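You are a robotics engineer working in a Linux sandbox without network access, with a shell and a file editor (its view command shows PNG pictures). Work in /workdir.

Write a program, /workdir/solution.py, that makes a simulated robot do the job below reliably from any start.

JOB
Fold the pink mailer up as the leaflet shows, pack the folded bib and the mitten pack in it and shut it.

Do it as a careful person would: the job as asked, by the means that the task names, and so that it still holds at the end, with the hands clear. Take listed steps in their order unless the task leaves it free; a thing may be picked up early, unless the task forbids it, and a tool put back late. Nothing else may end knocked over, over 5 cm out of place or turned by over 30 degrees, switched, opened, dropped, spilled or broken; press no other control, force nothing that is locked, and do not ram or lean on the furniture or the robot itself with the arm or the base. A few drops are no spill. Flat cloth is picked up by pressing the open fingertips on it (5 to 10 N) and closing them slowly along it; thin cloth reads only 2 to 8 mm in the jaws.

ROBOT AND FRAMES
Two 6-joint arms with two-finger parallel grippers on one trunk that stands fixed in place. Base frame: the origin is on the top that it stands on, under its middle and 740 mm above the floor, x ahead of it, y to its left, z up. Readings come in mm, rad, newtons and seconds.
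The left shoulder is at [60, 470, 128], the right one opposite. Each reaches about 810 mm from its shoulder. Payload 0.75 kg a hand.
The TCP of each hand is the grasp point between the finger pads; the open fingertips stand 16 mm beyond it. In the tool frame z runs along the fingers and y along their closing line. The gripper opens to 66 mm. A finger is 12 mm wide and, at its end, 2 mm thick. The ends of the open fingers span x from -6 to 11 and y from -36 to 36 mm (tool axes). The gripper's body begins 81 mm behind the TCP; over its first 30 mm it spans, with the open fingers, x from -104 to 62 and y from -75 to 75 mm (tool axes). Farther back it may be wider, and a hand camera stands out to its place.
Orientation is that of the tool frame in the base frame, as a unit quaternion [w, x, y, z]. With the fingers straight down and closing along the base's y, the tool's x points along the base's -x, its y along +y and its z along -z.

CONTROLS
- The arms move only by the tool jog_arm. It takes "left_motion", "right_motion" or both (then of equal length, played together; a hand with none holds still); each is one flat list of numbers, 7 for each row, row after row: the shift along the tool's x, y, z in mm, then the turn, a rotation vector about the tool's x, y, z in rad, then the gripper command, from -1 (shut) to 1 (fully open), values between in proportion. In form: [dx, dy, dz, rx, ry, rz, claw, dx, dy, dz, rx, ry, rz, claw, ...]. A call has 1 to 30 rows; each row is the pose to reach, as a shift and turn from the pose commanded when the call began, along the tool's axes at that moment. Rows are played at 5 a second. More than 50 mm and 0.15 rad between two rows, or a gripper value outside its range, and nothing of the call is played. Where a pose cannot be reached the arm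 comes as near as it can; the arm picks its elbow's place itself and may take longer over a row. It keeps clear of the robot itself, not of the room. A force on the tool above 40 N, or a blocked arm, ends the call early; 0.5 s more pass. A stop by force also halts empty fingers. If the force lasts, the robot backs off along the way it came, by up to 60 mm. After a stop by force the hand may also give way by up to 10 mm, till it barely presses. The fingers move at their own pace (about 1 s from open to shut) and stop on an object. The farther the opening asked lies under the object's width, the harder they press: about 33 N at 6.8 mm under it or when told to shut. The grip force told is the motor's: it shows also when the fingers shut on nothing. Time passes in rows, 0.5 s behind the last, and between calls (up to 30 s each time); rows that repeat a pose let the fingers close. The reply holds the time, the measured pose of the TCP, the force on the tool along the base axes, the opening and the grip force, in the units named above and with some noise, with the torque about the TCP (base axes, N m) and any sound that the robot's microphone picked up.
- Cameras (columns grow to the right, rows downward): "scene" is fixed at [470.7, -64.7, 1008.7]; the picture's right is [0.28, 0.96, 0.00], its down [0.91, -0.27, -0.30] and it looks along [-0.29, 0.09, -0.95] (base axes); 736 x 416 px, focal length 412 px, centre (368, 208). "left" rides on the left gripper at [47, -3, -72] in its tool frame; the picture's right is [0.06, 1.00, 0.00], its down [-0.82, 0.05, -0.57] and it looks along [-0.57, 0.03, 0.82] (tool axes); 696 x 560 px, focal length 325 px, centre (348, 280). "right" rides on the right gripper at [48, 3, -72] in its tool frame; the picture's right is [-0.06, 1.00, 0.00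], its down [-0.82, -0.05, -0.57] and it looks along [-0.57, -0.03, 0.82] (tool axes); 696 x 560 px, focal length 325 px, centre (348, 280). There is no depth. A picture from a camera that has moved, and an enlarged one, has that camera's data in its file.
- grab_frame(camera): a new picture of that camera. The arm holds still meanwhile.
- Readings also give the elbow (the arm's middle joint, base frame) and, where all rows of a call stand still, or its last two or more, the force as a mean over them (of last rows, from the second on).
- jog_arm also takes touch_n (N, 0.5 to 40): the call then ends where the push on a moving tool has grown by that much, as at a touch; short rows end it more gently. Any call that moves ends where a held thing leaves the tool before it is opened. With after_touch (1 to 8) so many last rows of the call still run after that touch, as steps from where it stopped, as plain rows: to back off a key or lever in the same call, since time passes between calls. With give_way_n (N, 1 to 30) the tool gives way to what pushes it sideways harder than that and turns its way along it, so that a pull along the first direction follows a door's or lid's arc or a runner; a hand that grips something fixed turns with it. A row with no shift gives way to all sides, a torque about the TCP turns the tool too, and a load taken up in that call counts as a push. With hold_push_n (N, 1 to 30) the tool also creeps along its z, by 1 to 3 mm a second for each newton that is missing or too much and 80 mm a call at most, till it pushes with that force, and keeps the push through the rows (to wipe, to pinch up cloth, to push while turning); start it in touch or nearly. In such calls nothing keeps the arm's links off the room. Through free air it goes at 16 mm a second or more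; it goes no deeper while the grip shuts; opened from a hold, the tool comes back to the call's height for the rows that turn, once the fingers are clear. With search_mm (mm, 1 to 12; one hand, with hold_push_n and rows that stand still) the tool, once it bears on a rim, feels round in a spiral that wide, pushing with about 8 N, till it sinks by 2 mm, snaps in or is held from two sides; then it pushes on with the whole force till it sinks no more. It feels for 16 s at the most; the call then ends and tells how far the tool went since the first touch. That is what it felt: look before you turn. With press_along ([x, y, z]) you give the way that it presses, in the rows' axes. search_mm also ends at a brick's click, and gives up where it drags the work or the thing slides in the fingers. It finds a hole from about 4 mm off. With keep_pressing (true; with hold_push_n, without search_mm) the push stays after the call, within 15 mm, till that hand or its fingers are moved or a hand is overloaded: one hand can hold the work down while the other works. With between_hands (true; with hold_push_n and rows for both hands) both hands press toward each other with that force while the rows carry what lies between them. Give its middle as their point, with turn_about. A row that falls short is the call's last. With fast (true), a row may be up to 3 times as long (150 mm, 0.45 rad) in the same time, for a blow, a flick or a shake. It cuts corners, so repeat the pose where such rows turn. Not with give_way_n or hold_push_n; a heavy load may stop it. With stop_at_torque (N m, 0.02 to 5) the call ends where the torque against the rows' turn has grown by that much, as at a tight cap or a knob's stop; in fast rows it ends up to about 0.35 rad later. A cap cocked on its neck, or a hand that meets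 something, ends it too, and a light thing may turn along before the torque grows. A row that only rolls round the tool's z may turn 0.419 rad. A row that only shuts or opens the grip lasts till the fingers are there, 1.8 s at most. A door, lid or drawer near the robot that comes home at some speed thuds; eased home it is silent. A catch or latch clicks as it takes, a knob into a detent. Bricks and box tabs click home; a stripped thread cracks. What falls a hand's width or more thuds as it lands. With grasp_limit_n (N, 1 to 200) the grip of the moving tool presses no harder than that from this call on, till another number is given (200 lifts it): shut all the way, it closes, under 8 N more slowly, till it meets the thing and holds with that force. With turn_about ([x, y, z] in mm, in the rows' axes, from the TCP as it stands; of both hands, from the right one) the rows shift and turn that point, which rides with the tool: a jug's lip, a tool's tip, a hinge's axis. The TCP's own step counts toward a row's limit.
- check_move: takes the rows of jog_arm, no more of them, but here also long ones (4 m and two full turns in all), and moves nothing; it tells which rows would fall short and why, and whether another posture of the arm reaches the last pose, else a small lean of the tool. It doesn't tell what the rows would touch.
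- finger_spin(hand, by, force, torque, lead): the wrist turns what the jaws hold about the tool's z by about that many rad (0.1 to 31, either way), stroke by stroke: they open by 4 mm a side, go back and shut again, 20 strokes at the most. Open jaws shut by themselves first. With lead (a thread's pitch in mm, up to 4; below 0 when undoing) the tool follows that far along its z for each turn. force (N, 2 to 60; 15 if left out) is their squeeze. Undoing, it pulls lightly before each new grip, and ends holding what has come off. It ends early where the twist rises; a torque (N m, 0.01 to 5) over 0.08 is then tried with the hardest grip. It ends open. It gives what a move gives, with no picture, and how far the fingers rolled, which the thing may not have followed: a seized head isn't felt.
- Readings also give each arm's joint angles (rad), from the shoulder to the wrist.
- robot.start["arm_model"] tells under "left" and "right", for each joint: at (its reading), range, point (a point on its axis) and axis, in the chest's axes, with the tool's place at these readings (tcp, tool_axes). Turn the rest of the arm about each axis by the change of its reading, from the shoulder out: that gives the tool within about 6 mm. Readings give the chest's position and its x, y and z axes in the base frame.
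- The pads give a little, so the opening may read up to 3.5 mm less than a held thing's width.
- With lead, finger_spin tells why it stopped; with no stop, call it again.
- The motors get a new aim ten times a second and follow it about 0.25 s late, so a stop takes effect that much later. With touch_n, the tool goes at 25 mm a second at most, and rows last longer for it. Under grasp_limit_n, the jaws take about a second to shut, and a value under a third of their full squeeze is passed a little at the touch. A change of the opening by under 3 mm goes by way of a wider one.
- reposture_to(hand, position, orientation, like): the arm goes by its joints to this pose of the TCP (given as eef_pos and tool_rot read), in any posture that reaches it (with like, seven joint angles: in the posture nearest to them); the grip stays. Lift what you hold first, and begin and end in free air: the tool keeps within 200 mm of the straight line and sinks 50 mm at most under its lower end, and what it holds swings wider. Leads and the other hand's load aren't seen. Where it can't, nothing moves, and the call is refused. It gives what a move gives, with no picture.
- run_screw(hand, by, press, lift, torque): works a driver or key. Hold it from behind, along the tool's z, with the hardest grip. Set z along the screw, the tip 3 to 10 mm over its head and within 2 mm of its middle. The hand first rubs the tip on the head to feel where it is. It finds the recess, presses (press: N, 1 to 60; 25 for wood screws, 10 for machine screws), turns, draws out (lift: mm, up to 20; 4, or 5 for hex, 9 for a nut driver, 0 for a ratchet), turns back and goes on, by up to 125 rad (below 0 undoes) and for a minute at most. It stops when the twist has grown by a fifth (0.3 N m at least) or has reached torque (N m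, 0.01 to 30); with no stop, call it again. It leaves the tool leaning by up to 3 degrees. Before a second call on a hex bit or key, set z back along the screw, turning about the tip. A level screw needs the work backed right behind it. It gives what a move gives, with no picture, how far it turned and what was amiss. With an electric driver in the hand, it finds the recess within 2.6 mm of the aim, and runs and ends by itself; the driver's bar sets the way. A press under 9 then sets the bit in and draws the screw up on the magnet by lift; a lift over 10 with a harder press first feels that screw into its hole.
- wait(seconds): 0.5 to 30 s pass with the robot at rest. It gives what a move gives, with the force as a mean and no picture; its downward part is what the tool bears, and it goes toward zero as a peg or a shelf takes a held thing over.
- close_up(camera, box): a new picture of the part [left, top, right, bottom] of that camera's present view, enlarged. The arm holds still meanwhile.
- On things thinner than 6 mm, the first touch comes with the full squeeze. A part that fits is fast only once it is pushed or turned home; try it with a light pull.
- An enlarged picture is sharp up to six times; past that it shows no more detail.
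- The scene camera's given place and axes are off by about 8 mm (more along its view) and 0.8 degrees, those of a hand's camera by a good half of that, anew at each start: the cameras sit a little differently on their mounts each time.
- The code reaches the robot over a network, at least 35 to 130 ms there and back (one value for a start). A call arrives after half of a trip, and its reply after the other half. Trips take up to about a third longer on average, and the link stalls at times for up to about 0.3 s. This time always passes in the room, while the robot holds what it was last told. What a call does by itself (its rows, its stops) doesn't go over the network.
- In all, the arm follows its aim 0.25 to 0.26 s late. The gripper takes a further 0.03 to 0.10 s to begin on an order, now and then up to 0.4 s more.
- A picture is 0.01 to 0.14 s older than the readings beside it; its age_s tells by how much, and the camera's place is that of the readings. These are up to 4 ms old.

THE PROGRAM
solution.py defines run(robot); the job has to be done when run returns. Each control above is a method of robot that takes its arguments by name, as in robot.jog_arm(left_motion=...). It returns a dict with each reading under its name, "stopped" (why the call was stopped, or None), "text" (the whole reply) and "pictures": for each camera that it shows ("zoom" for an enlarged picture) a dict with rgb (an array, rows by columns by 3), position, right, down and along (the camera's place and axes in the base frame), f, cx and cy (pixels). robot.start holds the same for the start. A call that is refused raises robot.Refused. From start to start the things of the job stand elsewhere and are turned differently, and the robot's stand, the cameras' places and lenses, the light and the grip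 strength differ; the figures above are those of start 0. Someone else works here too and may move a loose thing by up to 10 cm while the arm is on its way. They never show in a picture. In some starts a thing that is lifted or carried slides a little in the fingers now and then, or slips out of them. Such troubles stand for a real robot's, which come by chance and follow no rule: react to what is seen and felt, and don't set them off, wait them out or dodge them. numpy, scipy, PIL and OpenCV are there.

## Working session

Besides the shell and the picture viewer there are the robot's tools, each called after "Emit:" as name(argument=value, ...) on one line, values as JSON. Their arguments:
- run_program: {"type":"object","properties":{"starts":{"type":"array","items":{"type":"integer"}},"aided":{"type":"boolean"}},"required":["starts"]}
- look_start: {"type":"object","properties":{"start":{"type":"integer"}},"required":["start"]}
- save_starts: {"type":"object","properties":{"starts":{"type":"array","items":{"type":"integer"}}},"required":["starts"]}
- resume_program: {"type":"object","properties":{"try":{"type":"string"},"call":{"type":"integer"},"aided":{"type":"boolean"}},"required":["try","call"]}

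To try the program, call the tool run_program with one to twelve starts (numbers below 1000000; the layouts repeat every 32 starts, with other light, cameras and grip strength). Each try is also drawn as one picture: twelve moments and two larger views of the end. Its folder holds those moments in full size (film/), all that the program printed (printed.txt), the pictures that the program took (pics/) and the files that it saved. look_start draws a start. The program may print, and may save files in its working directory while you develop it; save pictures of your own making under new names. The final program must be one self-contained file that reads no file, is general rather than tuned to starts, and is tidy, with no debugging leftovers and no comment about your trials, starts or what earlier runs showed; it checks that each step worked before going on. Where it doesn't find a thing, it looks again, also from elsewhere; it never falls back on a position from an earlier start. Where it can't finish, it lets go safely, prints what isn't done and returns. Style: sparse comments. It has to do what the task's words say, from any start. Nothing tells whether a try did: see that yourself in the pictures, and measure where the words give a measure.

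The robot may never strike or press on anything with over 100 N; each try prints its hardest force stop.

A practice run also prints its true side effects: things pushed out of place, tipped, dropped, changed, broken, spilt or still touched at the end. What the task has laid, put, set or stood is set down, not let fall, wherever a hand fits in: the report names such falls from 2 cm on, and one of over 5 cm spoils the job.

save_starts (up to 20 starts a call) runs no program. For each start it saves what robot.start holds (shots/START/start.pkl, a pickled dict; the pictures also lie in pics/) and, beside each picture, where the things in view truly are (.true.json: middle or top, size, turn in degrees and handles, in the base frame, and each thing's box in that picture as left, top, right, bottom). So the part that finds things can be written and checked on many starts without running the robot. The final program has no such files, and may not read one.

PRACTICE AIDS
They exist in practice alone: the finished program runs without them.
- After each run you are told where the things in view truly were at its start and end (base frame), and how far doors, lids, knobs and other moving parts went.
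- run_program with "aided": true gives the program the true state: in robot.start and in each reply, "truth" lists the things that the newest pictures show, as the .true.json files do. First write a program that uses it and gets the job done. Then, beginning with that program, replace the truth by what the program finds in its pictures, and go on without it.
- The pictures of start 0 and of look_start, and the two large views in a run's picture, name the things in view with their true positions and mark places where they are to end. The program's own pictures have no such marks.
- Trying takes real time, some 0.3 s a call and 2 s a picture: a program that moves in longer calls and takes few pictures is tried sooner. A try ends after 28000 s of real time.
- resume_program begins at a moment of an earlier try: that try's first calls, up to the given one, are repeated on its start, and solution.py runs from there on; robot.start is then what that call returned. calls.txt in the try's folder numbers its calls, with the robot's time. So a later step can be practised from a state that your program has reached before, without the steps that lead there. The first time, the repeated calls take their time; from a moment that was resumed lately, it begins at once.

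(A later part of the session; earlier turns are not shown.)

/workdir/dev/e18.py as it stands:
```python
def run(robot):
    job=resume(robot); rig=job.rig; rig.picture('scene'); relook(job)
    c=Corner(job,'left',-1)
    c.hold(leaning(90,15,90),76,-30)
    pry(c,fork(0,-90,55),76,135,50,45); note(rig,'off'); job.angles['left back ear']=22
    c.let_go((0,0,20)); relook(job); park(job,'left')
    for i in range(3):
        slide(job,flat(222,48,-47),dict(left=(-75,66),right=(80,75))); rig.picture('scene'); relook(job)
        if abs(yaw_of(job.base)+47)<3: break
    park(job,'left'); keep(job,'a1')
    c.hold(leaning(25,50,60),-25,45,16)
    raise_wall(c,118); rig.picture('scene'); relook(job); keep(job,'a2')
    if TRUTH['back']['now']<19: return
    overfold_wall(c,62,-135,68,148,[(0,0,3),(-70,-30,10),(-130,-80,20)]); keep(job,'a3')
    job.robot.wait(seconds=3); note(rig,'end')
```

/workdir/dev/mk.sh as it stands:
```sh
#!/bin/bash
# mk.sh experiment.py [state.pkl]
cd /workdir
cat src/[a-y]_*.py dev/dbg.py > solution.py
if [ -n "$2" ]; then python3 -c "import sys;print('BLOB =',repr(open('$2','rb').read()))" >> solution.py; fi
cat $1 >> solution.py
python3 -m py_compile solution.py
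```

```bash
cd /workdir; sed -i "s/relook(job); park(job,'left')$/relook(job); park(job,'left','right')/" dev/e18.py; dev/mk.sh dev/e18.py dev/s4.pkl; python3 dev/dry.py | cut -c1-150
```

```text
dry ok 51 moves 122 s
```

Emit:
resume_program(try="008_start4", call=36, aided=true)

```text
start 4: the program ran to its end; ended at 215 s after 49 calls; force stops 0; side effects: gift box is still touched; picture: runs/029_start4/film.png
truly, at the start (base frame, mm): pink mailer middle [192.0, -13.0, 2.0], turned 92.0 degrees; folded bib middle [209.0, -343.0, 9.0], turned 83.0 degrees; pink mailer inside top [188.0, -13.0, 3.0], turned 92.0 degrees; mitten pack middle [263.0, 398.0, 9.0], turned 37.0 degrees; pink mailer left front ear middle [280.0, -119.0, 2.0], turned to -0.0 degrees (shut 90.0, open 0.0); pink mailer front wall middle [277.0, -10.0, 2.0], turned to 0.0 degrees (shut 90.0, open 0.0); pink mailer left outer wall middle [197.0, -133.0, 2.0], turned to -0.0 degrees (shut 90.0, open 0.0); pink mailer left wall top middle [198.0, -168.0, 2.0], turned to 0.0 degrees (shut 90.0, open 0.0); pink mailer left inner wall middle [199.0, -202.0, 2.0], turned to 0.0 degrees (shut 90.0, open 0.0); pink mailer right front ear middle [272.0, 99.0, 2.0], turned to -0.0 degrees (shut 90.0, open 0.0); pink mailer right wall top middle [186.0, 141.0, 2.0], turned to 0.0 degrees (shut 90.0, open 0.0); pink mailer right outer wall middle [188.0, 107.0, 2.0], turned to -0.0 degrees (shut 90.0, open 0.0); pink mailer right inner wall middle [185.0, 176.0, 2.0], turned to 0.0 degrees (shut 90.0, open 0.0); pink mailer left back ear middle [112.0, -125.0, 2.0], turned to 0.0 degrees (shut 90.0, open 0.0); pink mailer back wall middle [107.0, -17.0, 2.0], turned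 to -0.0 degrees (shut 90.0, open 0.0); pink mailer right back ear middle [104.0, 92.0, 2.0], turned to 0.0 degrees (shut 90.0, open 0.0)
truly, at the end (base frame, mm): pink mailer middle [226.0, 37.0, 2.0], turned 50.0 degrees; folded bib middle [209.0, -343.0, 9.0], turned 83.0 degrees; pink mailer inside top [223.0, 40.0, 3.0], turned 50.0 degrees; mitten pack middle [263.0, 398.0, 9.0], turned 37.0 degrees; pink mailer front wall middle [291.0, -17.0, 2.0], turned to 0.2 degrees (shut 90.0, open 0.0); pink mailer right front ear middle [360.0, 67.0, 2.0], turned to 0.1 degrees (shut 90.0, open 0.0); pink mailer right outer wall middle [302.0, 130.0, 2.0], turned to 0.0 degrees (shut 90.0, open 0.0); pink mailer right back ear middle [228.0, 169.0, 21.0], turned to 41.4 degrees (shut 90.0, open 0.0); pink mailer right inner wall middle [346.0, 183.0, 2.0], turned to -0.0 degrees (shut 90.0, open 0.0); pink mailer right wall top middle [324.0, 156.0, 2.0], turned to -0.0 degrees (shut 90.0, open 0.0); pink mailer back wall middle [160.0, 92.0, 5.0], turned to 6.4 degrees (shut 90.0, open 0.0); pink mailer right lid wing middle [159.0, 222.0, 13.0], turned to 0.1 degrees (shut 90.0, open 0.0); pink mailer left front ear middle [221.0, -100.0, 2.0], turned to 0.6 degrees (shut 90.0, open 0.0); pink mailer left outer wall middle [149.0, -55.0, 2.0], turned to 0.8 degrees (shut 90.0, open 0.0); pink mailer left back ear middle [92.0, 7.0, 5.0], turned to 0.4 degrees (shut 90.0, open 0.0); pink mailer left wall top middle [127.0, -82.0, 2.0], turned to -0.2 degrees (shut 90.0, open 0.0)
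truly, parts that move: pink mailer left front ear turns from 90 (shut) to 0 (open) degrees: -0 at the start, -0 to 0.7 on the way, 0.6 at the end; pink mailer front wall turns from 90 (shut) to 0 (open) degrees: 0 at the start, 0 to 0.2 on the way, 0.2 at the end; pink mailer left outer wall turns from 90 (shut) to 0 (open) degrees: -0 at the start, -0 to 0.8 on the way, 0.8 at the end; pink mailer left wall top turns from 90 (shut) to 0 (open) degrees: 0 at the start, -0.2 to 0 on the way, -0.2 at the end; pink mailer left inner wall turns from 90 (shut) to 0 (open) degrees: 0 at the start, 0 to 0 on the way, -0 at the end; pink mailer right front ear turns from 90 (shut) to 0 (open) degrees: -0 at the start, -0 to 0.1 on the way, 0.1 at the end; pink mailer right wall top turns from 90 (shut) to 0 (open) degrees: 0 at the start, 0 to 0 on the way, -0 at the end; pink mailer right outer wall turns from 90 (shut) to 0 (open) degrees: -0 at the start, -0 to 0.1 on the way, 0 at the end
  relook off 0.0,0.0 -0.0
#5 flip l -71,127,53 e -1,-1,1 P 0,0,0 F3/17 -0.5,-0.2,-0.6,-0.1,1.2,0.6 | B192,-13,2 2°
#8 pry l -76,116,29 e -1,-2,1 P 0,-11,-2 F11/19 1.5,133.4,2.5 | B192,-14,2
#9 pried l -76,99,65 e -2,2,-7 P 0,-8,-8 F5/19 | B192,-15,2 Rback_ear=7
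#11 off | 
  relook off 0.0,1.0 -0.0
#13 flip l 119,407,227 e 0,-1,0 P 0,0,0 F3/3 0.7,0.2,0.4,-0.2,-1.2,-1.2 | B192,-14,2
#19 slid l 36,161,3 e -1,1,-1 P 0,0,-7 F9/9 | B216,42,2 -38°
#19 slid r 31,-49,3 e -1,-1,-1 P 0,0,-7 F9/9 | 
  relook off 3.8,9.1 -9.1
#25 slid l -60,87,4 e -2,-1,-1 P 0,0,-7 F9/11 | B223,46,2 -45° Lfront_ear=1 Rback_ear=6
#25 slid r 70,-77,4 e 1,-2,-1 P 0,0,-7 F9/11 | 
  relook off -0.1,1.8 -1.7
saved a1 at call 28
#32 flip l -89,146,41 e -3,-5,-1 P 0,0,0 F4/23 0.7,-0.4,0.5,0.9,1.3,0.4 | 
#35 under l -95,82,19 e 1,3,1 P 0,0,0 F6/24 w36 | B224,41,2 -42° Louter=1 Rback_ear=25
#37 follow l -91,65,26 e 2,7,0 P 1,0,1 F6/24 w36 | Rback_ear=78
#38 follow l -81,67,37 e 1,3,-2 P 2,-3,1 F5/25 w37 | B225,40,2 -41° Rback_ear=88 back=11
#39 follow l -68,70,45 e -2,1,-3 P 3,-4,2 F11/25 w38 | B225,38,2 -40° Rback_ear=87 back=20 lid=-4
#40 follow l -54,72,48 e 8,-2,6 P 5,-5,2 F5/25 w36 | B226,37,2 Rback_ear=96 back=10 lid=-1
#41 follow l -41,75,46 e 5,-1,2 P 3,-3,-1 F5/24 w36 | back=9
#42 follow l -29,77,40 e 2,-2,-3 P 2,-3,-3 F4/24 w35 | Rback_ear=80 back=7
#43 follow l -19,80,32 e -1,0,-4 P 1,-1,-3 F5/24 w35 | Rback_ear=53
#44 follow l -19,80,32 e 0,-1,-3 P 1,-1,-1 F3/24 w35 | 
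#45 follow l -19,80,32 e 0,-1,-2 P 0,0,0 F3/25 w35 | 
#46 follow l -19,80,32 e 0,-2,-1 P 0,1,1 F4/25 w35 | 
#48 raised l -68,150,70 e 0,-1,0 P 0,0,0 F5/24 w35 | Rback_ear=41 back=6 lid?=-1
  relook off -8.1,5.0 -5.0
saved a2 at call 49
```

```bash
cd /workdir; ls -la . src dev | head -120; wc -l src/*.py dev/*.py
```

```text
.:
total 96
drwxr-xr-x  9 agent agent  4096 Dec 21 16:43 .
drwxr-xr-x 22 root  root   4096 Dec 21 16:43 ..
drwxr-xr-x  2 agent agent  4096 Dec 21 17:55 __pycache__
drwxr-xr-x  2 agent agent  4096 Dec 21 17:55 dev
drwxr-xr-x  2 agent agent  4096 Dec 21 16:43 pics
drwxr-xr-x 30 agent agent  4096 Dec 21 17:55 runs
drwxr-xr-x 34 agent agent  4096 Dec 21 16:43 shots
-rw-r--r--  1 agent agent 59200 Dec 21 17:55 solution.py
drwxr-xr-x  2 agent agent  4096 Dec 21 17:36 src
drwxr-xr-x  3 agent agent  4096 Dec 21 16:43 start0

dev:
total 6708
drwxr-xr-x 2 agent agent    4096 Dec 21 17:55 .
drwxr-xr-x 9 agent agent    4096 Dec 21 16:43 ..
-rw-r--r-- 1 agent agent    9522 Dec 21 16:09 b_arm_old.py
-rw-r--r-- 1 agent agent    1186 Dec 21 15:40 c1.py
-rw-r--r-- 1 agent agent    2128 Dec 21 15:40 c2.py
-rw-r--r-- 1 agent agent    1951 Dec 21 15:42 c3.py
-rw-r--r-- 1 agent agent     790 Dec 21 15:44 c4.py
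-rw-r--r-- 1 agent agent    4780 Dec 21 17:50 dbg.py
-rw-r--r-- 1 agent agent    3800 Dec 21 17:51 dry.py
-rw-r--r-- 1 agent agent     768 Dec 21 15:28 e1.py
-rw-r--r-- 1 agent agent    1865 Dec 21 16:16 e10.py
-rw-r--r-- 1 agent agent    1524 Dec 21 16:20 e11.py
-rw-r--r-- 1 agent agent    2043 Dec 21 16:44 e12.py
-rw-r--r-- 1 agent agent    2816 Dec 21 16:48 e13.py
-rw-r--r-- 1 agent agent    2360 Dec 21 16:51 e14.py
-rw-r--r-- 1 agent agent    1476 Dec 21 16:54 e15.py
-rw-r--r-- 1 agent agent    1122 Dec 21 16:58 e16.py
-rw-r--r-- 1 agent agent    1102 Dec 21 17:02 e17.py
-rw-r--r-- 1 agent agent     799 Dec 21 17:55 e18.py
-rw-r--r-- 1 agent agent     865 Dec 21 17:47 e19.py
-rw-r--r-- 1 agent agent    1229 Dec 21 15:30 e2.py
-rw-r--r-- 1 agent agent    1759 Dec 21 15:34 e3.py
-rw-r--r-- 1 agent agent    1069 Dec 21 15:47 e4.py
-rw-r--r-- 1 agent agent    1167 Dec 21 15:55 e5.py
-rw-r--r-- 1 agent agent    1465 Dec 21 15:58 e6.py
-rw-r--r-- 1 agent agent    1291 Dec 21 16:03 e7.py
-rw-r--r-- 1 agent agent    1560 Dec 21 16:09 e8.py
-rw-r--r-- 1 agent agent    1400 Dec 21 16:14 e9.py
-rw-r--r-- 1 agent agent    1036 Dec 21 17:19 g1.py
-rw-r--r-- 1 agent agent    1234 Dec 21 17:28 g2.py
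-rw-r--r-- 1 agent agent    1339 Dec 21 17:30 g3.py
-rw-r--r-- 1 agent agent    1538 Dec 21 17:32 g4.py
-rw-r--r-- 1 agent agent    4988 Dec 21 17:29 geo.py
-rw-r--r-- 1 agent agent     799 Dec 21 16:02 k1.py
-rw-r--r-- 1 agent agent     852 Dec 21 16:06 k2.py
-rw-r--r-- 1 agent agent    1434 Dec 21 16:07 k3.py
-rw-r--r-- 1 agent agent    1032 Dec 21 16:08 k4.py
-rw-r--r-- 1 agent agent     619 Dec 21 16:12 k5.py
-rw-r--r-- 1 agent agent     698 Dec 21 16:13 k6.py
-rw-r--r-- 1 agent agent    3118 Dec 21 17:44 layouts.pkl
-rw-r--r-- 1 agent agent    5523 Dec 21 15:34 lib.py
-rw-r--r-- 1 agent agent     369 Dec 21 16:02 lib2.py
-rw-r--r-- 1 agent agent     344 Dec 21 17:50 lib3.py
-rwxr-xr-x 1 agent agent     267 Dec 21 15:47 mk.sh
-rw-r--r-- 1 agent agent     650 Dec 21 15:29 mont.py
-rw-r--r-- 1 agent agent     833 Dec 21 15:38 o2.py
-rw-r--r-- 1 agent agent    1587 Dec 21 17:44 o3.py
-rw-r--r-- 1 agent agent    1407 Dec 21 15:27 ortho.py
-rw-r--r-- 1 agent agent 3315861 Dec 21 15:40 res_007_start2.pkl
-rw-r--r-- 1 agent agent 3315906 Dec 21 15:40 res_007_start6.pkl
-rw-r--r-- 1 agent agent    4818 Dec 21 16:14 s4.pkl
-rw-r--r-- 1 agent agent    4671 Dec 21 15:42 vis.py

src:
total 68
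drwxr-xr-x 2 agent agent  4096 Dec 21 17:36 .
drwxr-xr-x 9 agent agent  4096 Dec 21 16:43 ..
-rw-r--r-- 1 agent agent  1852 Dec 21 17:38 a_geom.py
-rw-r--r-- 1 agent agent 12333 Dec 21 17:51 b_arm.py
-rw-r--r-- 1 agent agent  8321 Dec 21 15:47 c_vision.py
-rw-r--r-- 1 agent agent  4197 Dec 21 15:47 d_calib.py
-rw-r--r-- 1 agent agent  8399 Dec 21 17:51 e_card.py
-rw-r--r-- 1 agent agent  4708 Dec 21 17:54 f_fold.py
    93 src/a_geom.py
   262 src/b_arm.py
   159 src/c_vision.py
    86 src/d_calib.py
   194 src/e_card.py
   108 src/f_fold.py
   210 dev/b_arm_old.py
    18 dev/c1.py
    34 dev/c2.py
    28 dev/c3.py
    12 dev/c4.py
    79 dev/dbg.py
    61 dev/dry.py
    15 dev/e1.py
    33 dev/e10.py
    29 dev/e11.py
    35 dev/e12.py
    53 dev/e13.py
    46 dev/e14.py
    23 dev/e15.py
    19 dev/e16.py
    19 dev/e17.py
    15 dev/e18.py
    17 dev/e19.py
    22 dev/e2.py
    30 dev/e3.py
    17 dev/e4.py
    20 dev/e5.py
    26 dev/e6.py
    24 dev/e7.py
    27 dev/e8.py
    24 dev/e9.py
    11 dev/g1.py
    18 dev/g2.py
    16 dev/g3.py
    24 dev/g4.py
    75 dev/geo.py
    15 dev/k1.py
    14 dev/k2.py
    23 dev/k3.py
    20 dev/k4.py
    11 dev/k5.py
    13 dev/k6.py
   104 dev/lib.py
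     9 dev/lib2.py
     7 dev/lib3.py
    13 dev/mont.py
    17 dev/o2.py
    25 dev/o3.py
    26 dev/ortho.py
    66 dev/vis.py
  2345 total
```

```bash
cd /workdir; cat src/a_geom.py src/b_arm.py
```

```text
import cv2
import numpy as np
from scipy.optimize import least_squares
from scipy.spatial import cKDTree
from scipy.spatial.transform import Rotation

X, Y, Z = np.eye(3)
HANDS = ("left", "right")
SIDE = {"left": 1, "right": -1}


class Failed(Exception):
    pass


def vec(*v):
    return np.array(v, float)


def unit(v):
    v = np.asarray(v, float)
    return v / np.linalg.norm(v)


def expm(w):
    return cv2.Rodrigues(np.asarray(w, float).reshape(3, 1))[0]


def logm(R):
    w = 0.5 * vec(R[2, 1] - R[1, 2], R[0, 2] - R[2, 0], R[1, 0] - R[0, 1])
    s, c = np.linalg.norm(w), (np.trace(R) - 1) / 2
    if c < -0.9:
        return Rotation.from_matrix(R).as_rotvec()
    return w * (np.arctan2(s, c) / s) if s > 1e-9 else w


def rot(axis, degrees):
    return expm(unit(axis) * np.radians(degrees))


def sind(a):
    return np.sin(np.radians(a))


def cosd(a):
    return np.cos(np.radians(a))


def pose(R=np.eye(3), p=(0, 0, 0)):
    T = np.eye(4)
    T[:3, :3], T[:3, 3] = R, p
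    return T


def inv(T):
    return pose(T[:3, :3].T, -T[:3, :3].T @ T[:3, 3])


def apply(T, P):
    return np.asarray(P, float) @ T[:3, :3].T + T[:3, 3]


def twist(x):
    """Pose from a shift (mm) and a turn (degrees)."""
    return pose(expm(np.radians(x[3:6])), x[:3])


def flat(x, y, yaw):
    return pose(rot(Z, yaw), (x, y, 0))


def yaw_of(T):
    return np.degrees(np.arctan2(T[1, 0], T[0, 0]))


def frame(z, x):
    z, x = unit(z), np.asarray(x, float)
    x = unit(x - z * (x @ z))
    return np.c_[x, np.cross(z, x), z]


def orthonormal(M):
    u, _, v = np.linalg.svd(M)
    return u @ v


def blend(A, B, t):
    R = A[:3, :3] @ expm(t * logm(A[:3, :3].T @ B[:3, :3]))
    return pose(R, A[:3, 3] + t * (B[:3, 3] - A[:3, 3]))


def apart(A, B):
    return np.linalg.norm(A[:3, 3] - B[:3, 3]), np.linalg.norm(logm(A[:3, :3].T @ B[:3, :3]))


# ---------------------------------------------------------------- arms

TIP = vec(2.5, 0, 17.0)  # middle of the fingertips in the tool frame
TURNING = [0, 1, 3, 4, 5, 6]
STIFFNESS = vec(80, 265, 227, 25, 40, 10.4) * 1000  # N mm / rad
LAG = np.radians([(0, 0.34), (0.1, 0.058), (0.105, 0.064), (0.55, 0.09), (0.5, 0.09), (0, 0.28)])
NO_PUSH = np.zeros(3)


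class Arm:
    """Kinematics of one arm, with its calibration and its lag behind the command."""

    def __init__(self, hand, start):
        model, chest = start["arm_model"][hand], np.array(start["chest position"])
        self.hand, self.side = hand, SIDE[hand]
        self.zero = np.array(model["at"])[TURNING]
        self.limits = np.array(model["range"])[TURNING]
        self.points = np.array(model["point"])[TURNING] + chest
        self.axes = np.array([unit(model["axis"][i]) for i in TURNING])
        self.home = pose(orthonormal(np.array(model["tool_axes"]).T), model["tcp"] + chest)
        self.set_errors(np.zeros(17))
        self.lag = LAG.copy()
        self.heading, self.lags, self.push, self.anchored = np.zeros(6), [], NO_PUSH, False
        self.read(start)
        self.command, self.aim, self.grip = self.reading, self.q, 1.0

    def set_errors(self, x):
        """Foot pose (6), joint offsets (5) and camera mount (6)."""
        foot = pose(p=self.points[0])
        self.errors = x
        self.foot = foot @ twist(x[:6]) @ inv(foot)
        self.offsets = np.radians(np.r_[0, x[6:11]])
        self.mount = twist(x[11:17])

    def chain(self, q):
        R, t, points, axes = np.eye(3), np.zeros(3), [], []
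        for point, axis, angle in zip(self.points, self.axes, q - self.zero):
            points.append(R @ point + t)
            axes.append(R @ axis)
            R = R @ expm(axis * angle)
            t = points[-1] - R @ point
        return pose(R, t) @ self.home, np.array(points), np.array(axes)

    def nominal(self, q):
        return self.chain(q)[0]

    def inverse(self, T, q):
        weight = vec(1, 1, 1, 200, 200, 200)
        for _ in range(50):
            now, points, axes = self.chain(q)
            e = np.r_[T[:3, 3] - now[:3, 3], logm(T[:3, :3] @ now[:3, :3].T)] * weight
            if np.linalg.norm(e) < 0.03:
                break
            J = np.c_[np.cross(axes, now[:3, 3] - points), axes].T * weight[:, None]
            d = np.linalg.solve(J.T @ J + 30 * np.eye(6), J.T @ e)
            q = np.clip(q + d * min(1, 0.3 / abs(d).max()), *self.limits.T)
        return q, np.linalg.norm(e)

    def tip_at(self, q):
        return self.foot @ self.nominal(q + self.offsets) @ pose(p=TIP)

    def solve(self, T, q=None):
        """Joint readings that put the fingertips truly at T, and the miss."""
        seed = (self.aim if q is None else q) + self.offsets
        q, miss = self.inverse(inv(self.foot) @ T @ pose(p=-TIP), seed)
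        return q - self.offsets, miss

    def posture(self, T, then=()):
        """Joint readings for T from which the further poses can be followed, with the forearm rolled least."""
        def roomy(q, miss):
            return miss < 1 and np.minimum(q - self.limits[:, 0], self.limits[:, 1] - q).min() > 0.08

        def leads_on(q):
            for A, B in zip((T, *then), then):
                for t in (0.25, 0.5, 0.75, 1):
                    q, miss = self.solve(blend(A, B, t), q)
                    if not roomy(q, miss):
                        return False
            return True

        found = [self.solve(T, np.r_[self.zero[:3], turn, bend, roll])
                 for turn in (0, 2, -2) for bend in (1.2, -0.9) for roll in (0, 2, -2)]
        for q in sorted((q for q, miss in found if roomy(q, miss)), key=lambda q: abs(q[3]) + (q[4] * self.aim[4] < 0) / 2):
            if leads_on(q):
                return q
        raise Failed(f"the {self.hand} hand cannot reach {np.round(T[:3, 3])}")

    def correction(self, q):
        return self.foot @ self.nominal(q + self.offsets) @ inv(self.nominal(q))

    @property
    def tip(self):
        return self.tip_at(self.q)

    @property
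    def target(self):
        return self.tip_at(self.aim)

    def read(self, reply):
        w, x, y, z = reply[self.hand + "_tool_rot"]
        self.reading = pose(Rotation.from_quat([x, y, z, w]).as_matrix(), reply[self.hand + "_eef_pos"])
        self.q = self.inverse(self.reading, np.array(reply[self.hand + "_joint angles"])[TURNING])[0]
        self.opening = reply[self.hand + "_grip_width"]
        self.force = np.array(reply[self.hand + "_wrist_force"])

    def gravity(self, q):
        T, points, axes = self.chain(q)
        masses = [(1, (points[1] + points[2]) / 2, 1.4), (2, (points[2] + points[4]) / 2, 1.0),
                  (3, points[4], 0.45), (5, T[:3, 3] - 115 * T[:3, 2], 1.0)]
        torque = np.zeros(6)
        for last, centre, mass in masses:
            lever = (centre - points[:last + 1]) * mass * 9.81e-3
            torque[:last + 1] += axes[:last + 1, 1] * lever[:, 0] - axes[:last + 1, 0] * lever[:, 1]
        return torque

    def drag(self, q):
        """What each joint's lag is made of: the weight on it, and friction that grows with that weight."""
        torque = self.gravity(q)
        return np.c_[torque, -self.heading * (1 + abs(torque) * (0, 1, 1, 0, 0, 0))]

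    def learn_lag(self):
        """Fit sag and friction to the lags seen after moves through free air."""
        self.lags.append((self.drag(self.q), abs(self.heading) > 0.99, self.q - self.inverse(self.command, self.q)[0]))
        drag, moved, lag = map(np.array, zip(*self.lags[-40:]))
        for j, trust in enumerate((1.5, 6, 6, 3, 2, 2)):
            A, b = np.r_[drag[moved[:, j], j], np.eye(2) * trust], np.r_[lag[moved[:, j], j], LAG[j] * trust]
            self.lag[j] = np.linalg.lstsq(A, b, rcond=None)[0]

    def jacobian(self, q):
        T, points, axes = self.chain(q)
        return self.foot[:3, :3] @ np.cross(axes, apply(T, TIP) - points).T

    def shortfall(self):
        """The push that would make up for how far the fingertips lag behind their aim."""
        J = self.jacobian(self.aim)
        return np.linalg.solve(J / STIFFNESS @ J.T + 0.3 * np.eye(3), (self.target - self.tip)[:3, 3])

    def row(self, q, push, grip):
        """Take q as the next aim and give the commanded pose that leads there and pushes so."""
        self.heading = np.clip(self.heading + (q - self.aim) / np.radians(0.05), -1, 1)
        self.aim, self.push, self.grip = q, push, grip
        lead = push @ self.jacobian(q) / STIFFNESS - (self.drag(q) * self.lag).sum(1)
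        return self.nominal(np.clip(q + lead, *self.limits.T))


class Step:
    """A fingertip pose to reach, the push to give there and the grip command."""

    def __init__(self, T, push=NO_PUSH, grip=None):
        self.T, self.push, self.grip = T, np.asarray(push, float), grip


class Rig:
    """Moves both hands along true fingertip poses."""

    def __init__(self, robot):
        self.robot = robot
        self.arms = {hand: Arm(hand, robot.start) for hand in HANDS}
        self.reply = robot.start

    def __getitem__(self, hand):
        return self.arms[hand]

    def take(self, reply):
        self.reply = reply
        for arm in self.arms.values():
            arm.read(reply)

    def picture(self, camera, box=None):
        if box is None:
            return self.robot.grab_frame(camera=camera)["pictures"][camera]
        return self.robot.close_up(camera=camera, box=[int(v) for v in box])["pictures"]["zoom"]

    def anchor(self, hand, q=None):
        """Go by the joints to a posture; this also makes the command known, from which rows count."""
        arm = self[hand]
        q = arm.q if q is None else q
        T = arm.row(q, NO_PUSH, arm.grip)
        x, y, z, w = Rotation.from_matrix(T[:3, :3]).as_quat().tolist()
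        self.take(self.robot.reposture_to(hand=hand, position=T[:3, 3].tolist(), orientation=[w, x, y, z],
                                          like=np.insert(q, 2, 0).tolist()))
        arm.command, arm.anchored = T, True

    def play(self, tracks, hold=1, **options):
        """Run lists of (joints, push, grip); tells whether they ran to their end."""
        count = max(map(len, tracks.values())) + hold
        for hand in tracks:
            if not self[hand].anchored:
                self.anchor(hand)
        for first in range(0, count, 30):
            motions, last = {}, {}
            for hand, track in tracks.items():
                arm, rows = self[hand], []
                for i in range(first, min(count, first + 30)):
                    last[hand] = arm.row(*track[min(i, len(track) - 1)])
                    step = inv(arm.command) @ last[hand]
                    rows += [*step[:3, 3], *logm(step[:3, :3]), arm.grip]
                motions[hand + "_motion"] = [float(v) for v in rows]
            self.take(self.robot.jog_arm(**motions, **options))
            for hand in tracks:
                self[hand].command = last[hand]
            if self.reply["stopped"] or "out of reach" in self.reply["text"]:
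                for arm in self.arms.values():
                    arm.command, arm.aim, arm.heading = arm.reading, arm.q, np.zeros(6)
                    arm.push, arm.anchored = NO_PUSH, False
                return False
        return True

    def move(self, speed=100, hold=1, options={}, **paths):
        """Straight lines through the given steps or poses, at speed mm/s."""
        tracks = {hand: [] for hand in paths}
        now = {hand: (self[hand].target, self[hand].aim, self[hand].push, self[hand].grip) for hand in paths}
        turn = min(0.1, 0.03 + speed / 1000)
        for i in range(max(map(len, paths.values()))):
            goals = {hand: path[min(i, len(path) - 1)] for hand, path in paths.items()}
            goals = {hand: goal if isinstance(goal, Step) else Step(goal) for hand, goal in goals.items()}
            count = 1
            for hand, goal in goals.items():
                shift, angle = apart(now[hand][0], goal.T)
                rise = np.linalg.norm(goal.push - now[hand][2])
                count = max(count, int(max(shift / (speed / 5), angle / turn, rise / 1.5) + 0.99))
            for hand, goal in goals.items():
                T, q, push, grip = now[hand]
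                grip = grip if goal.grip is None else goal.grip
                for t in np.arange(1, count + 1) / count:
                    q, miss = self[hand].solve(blend(T, goal.T, t), q)
                    if miss > 3:
                        raise Failed(f"the {hand} hand cannot reach {np.round(goal.T[:3, 3])}")
                    tracks[hand].append((q, push + (goal.push - push) * t, grip))
                now[hand] = goal.T, q, goal.push, grip
        return self.play(tracks, hold, **options)

    def follow(self, hand, steps, speed=50, extra=NO_PUSH, most=8):
        """Step by step against a load, adding the push that proves to be missing."""
        for step in steps:
            if not self.move(speed, **{hand: [Step(step.T, step.push + extra, step.grip)]}):
                raise Failed("the card jammed")
            note(self, "follow", hand, extra)
            extra = extra + 0.8 * self[hand].shortfall()
            extra *= min(1, most / np.linalg.norm(extra))
        return extra

    def swing(self, goals, grips={}):
        """Through free air, by the joints."""
        count = 1
        for hand, q in goals.items():
            arm = self[hand]
            if q[4] * arm.aim[4] < 0.05:
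                self.anchor(hand, q + (arm.aim - q) * min(1, 0.02 / (abs(arm.aim - q).max() + 1e-6)))
                note(self, "flip", hand, np.degrees(arm.q - q))
            way = [arm.nominal(arm.aim + (q - arm.aim) * t) for t in np.linspace(0, 1, 9)]
            for A, B in zip(way, way[1:]):
                d, a = apart(A, B)
                count = max(count, int(8 * max(d / 36, a / 0.115)) + 1)
        shares = np.r_[np.arange(1, count) / count, 1 - 0.3 / count, 1]
        if not self.play({hand: [(self[hand].aim + (q - self[hand].aim) * t, NO_PUSH, grips.get(hand, self[hand].grip))
                                 for t in shares] for hand, q in goals.items()}, hold=2):
            raise Failed("an arm was stopped on its way")
        for hand in goals:
            self[hand].learn_lag()
```

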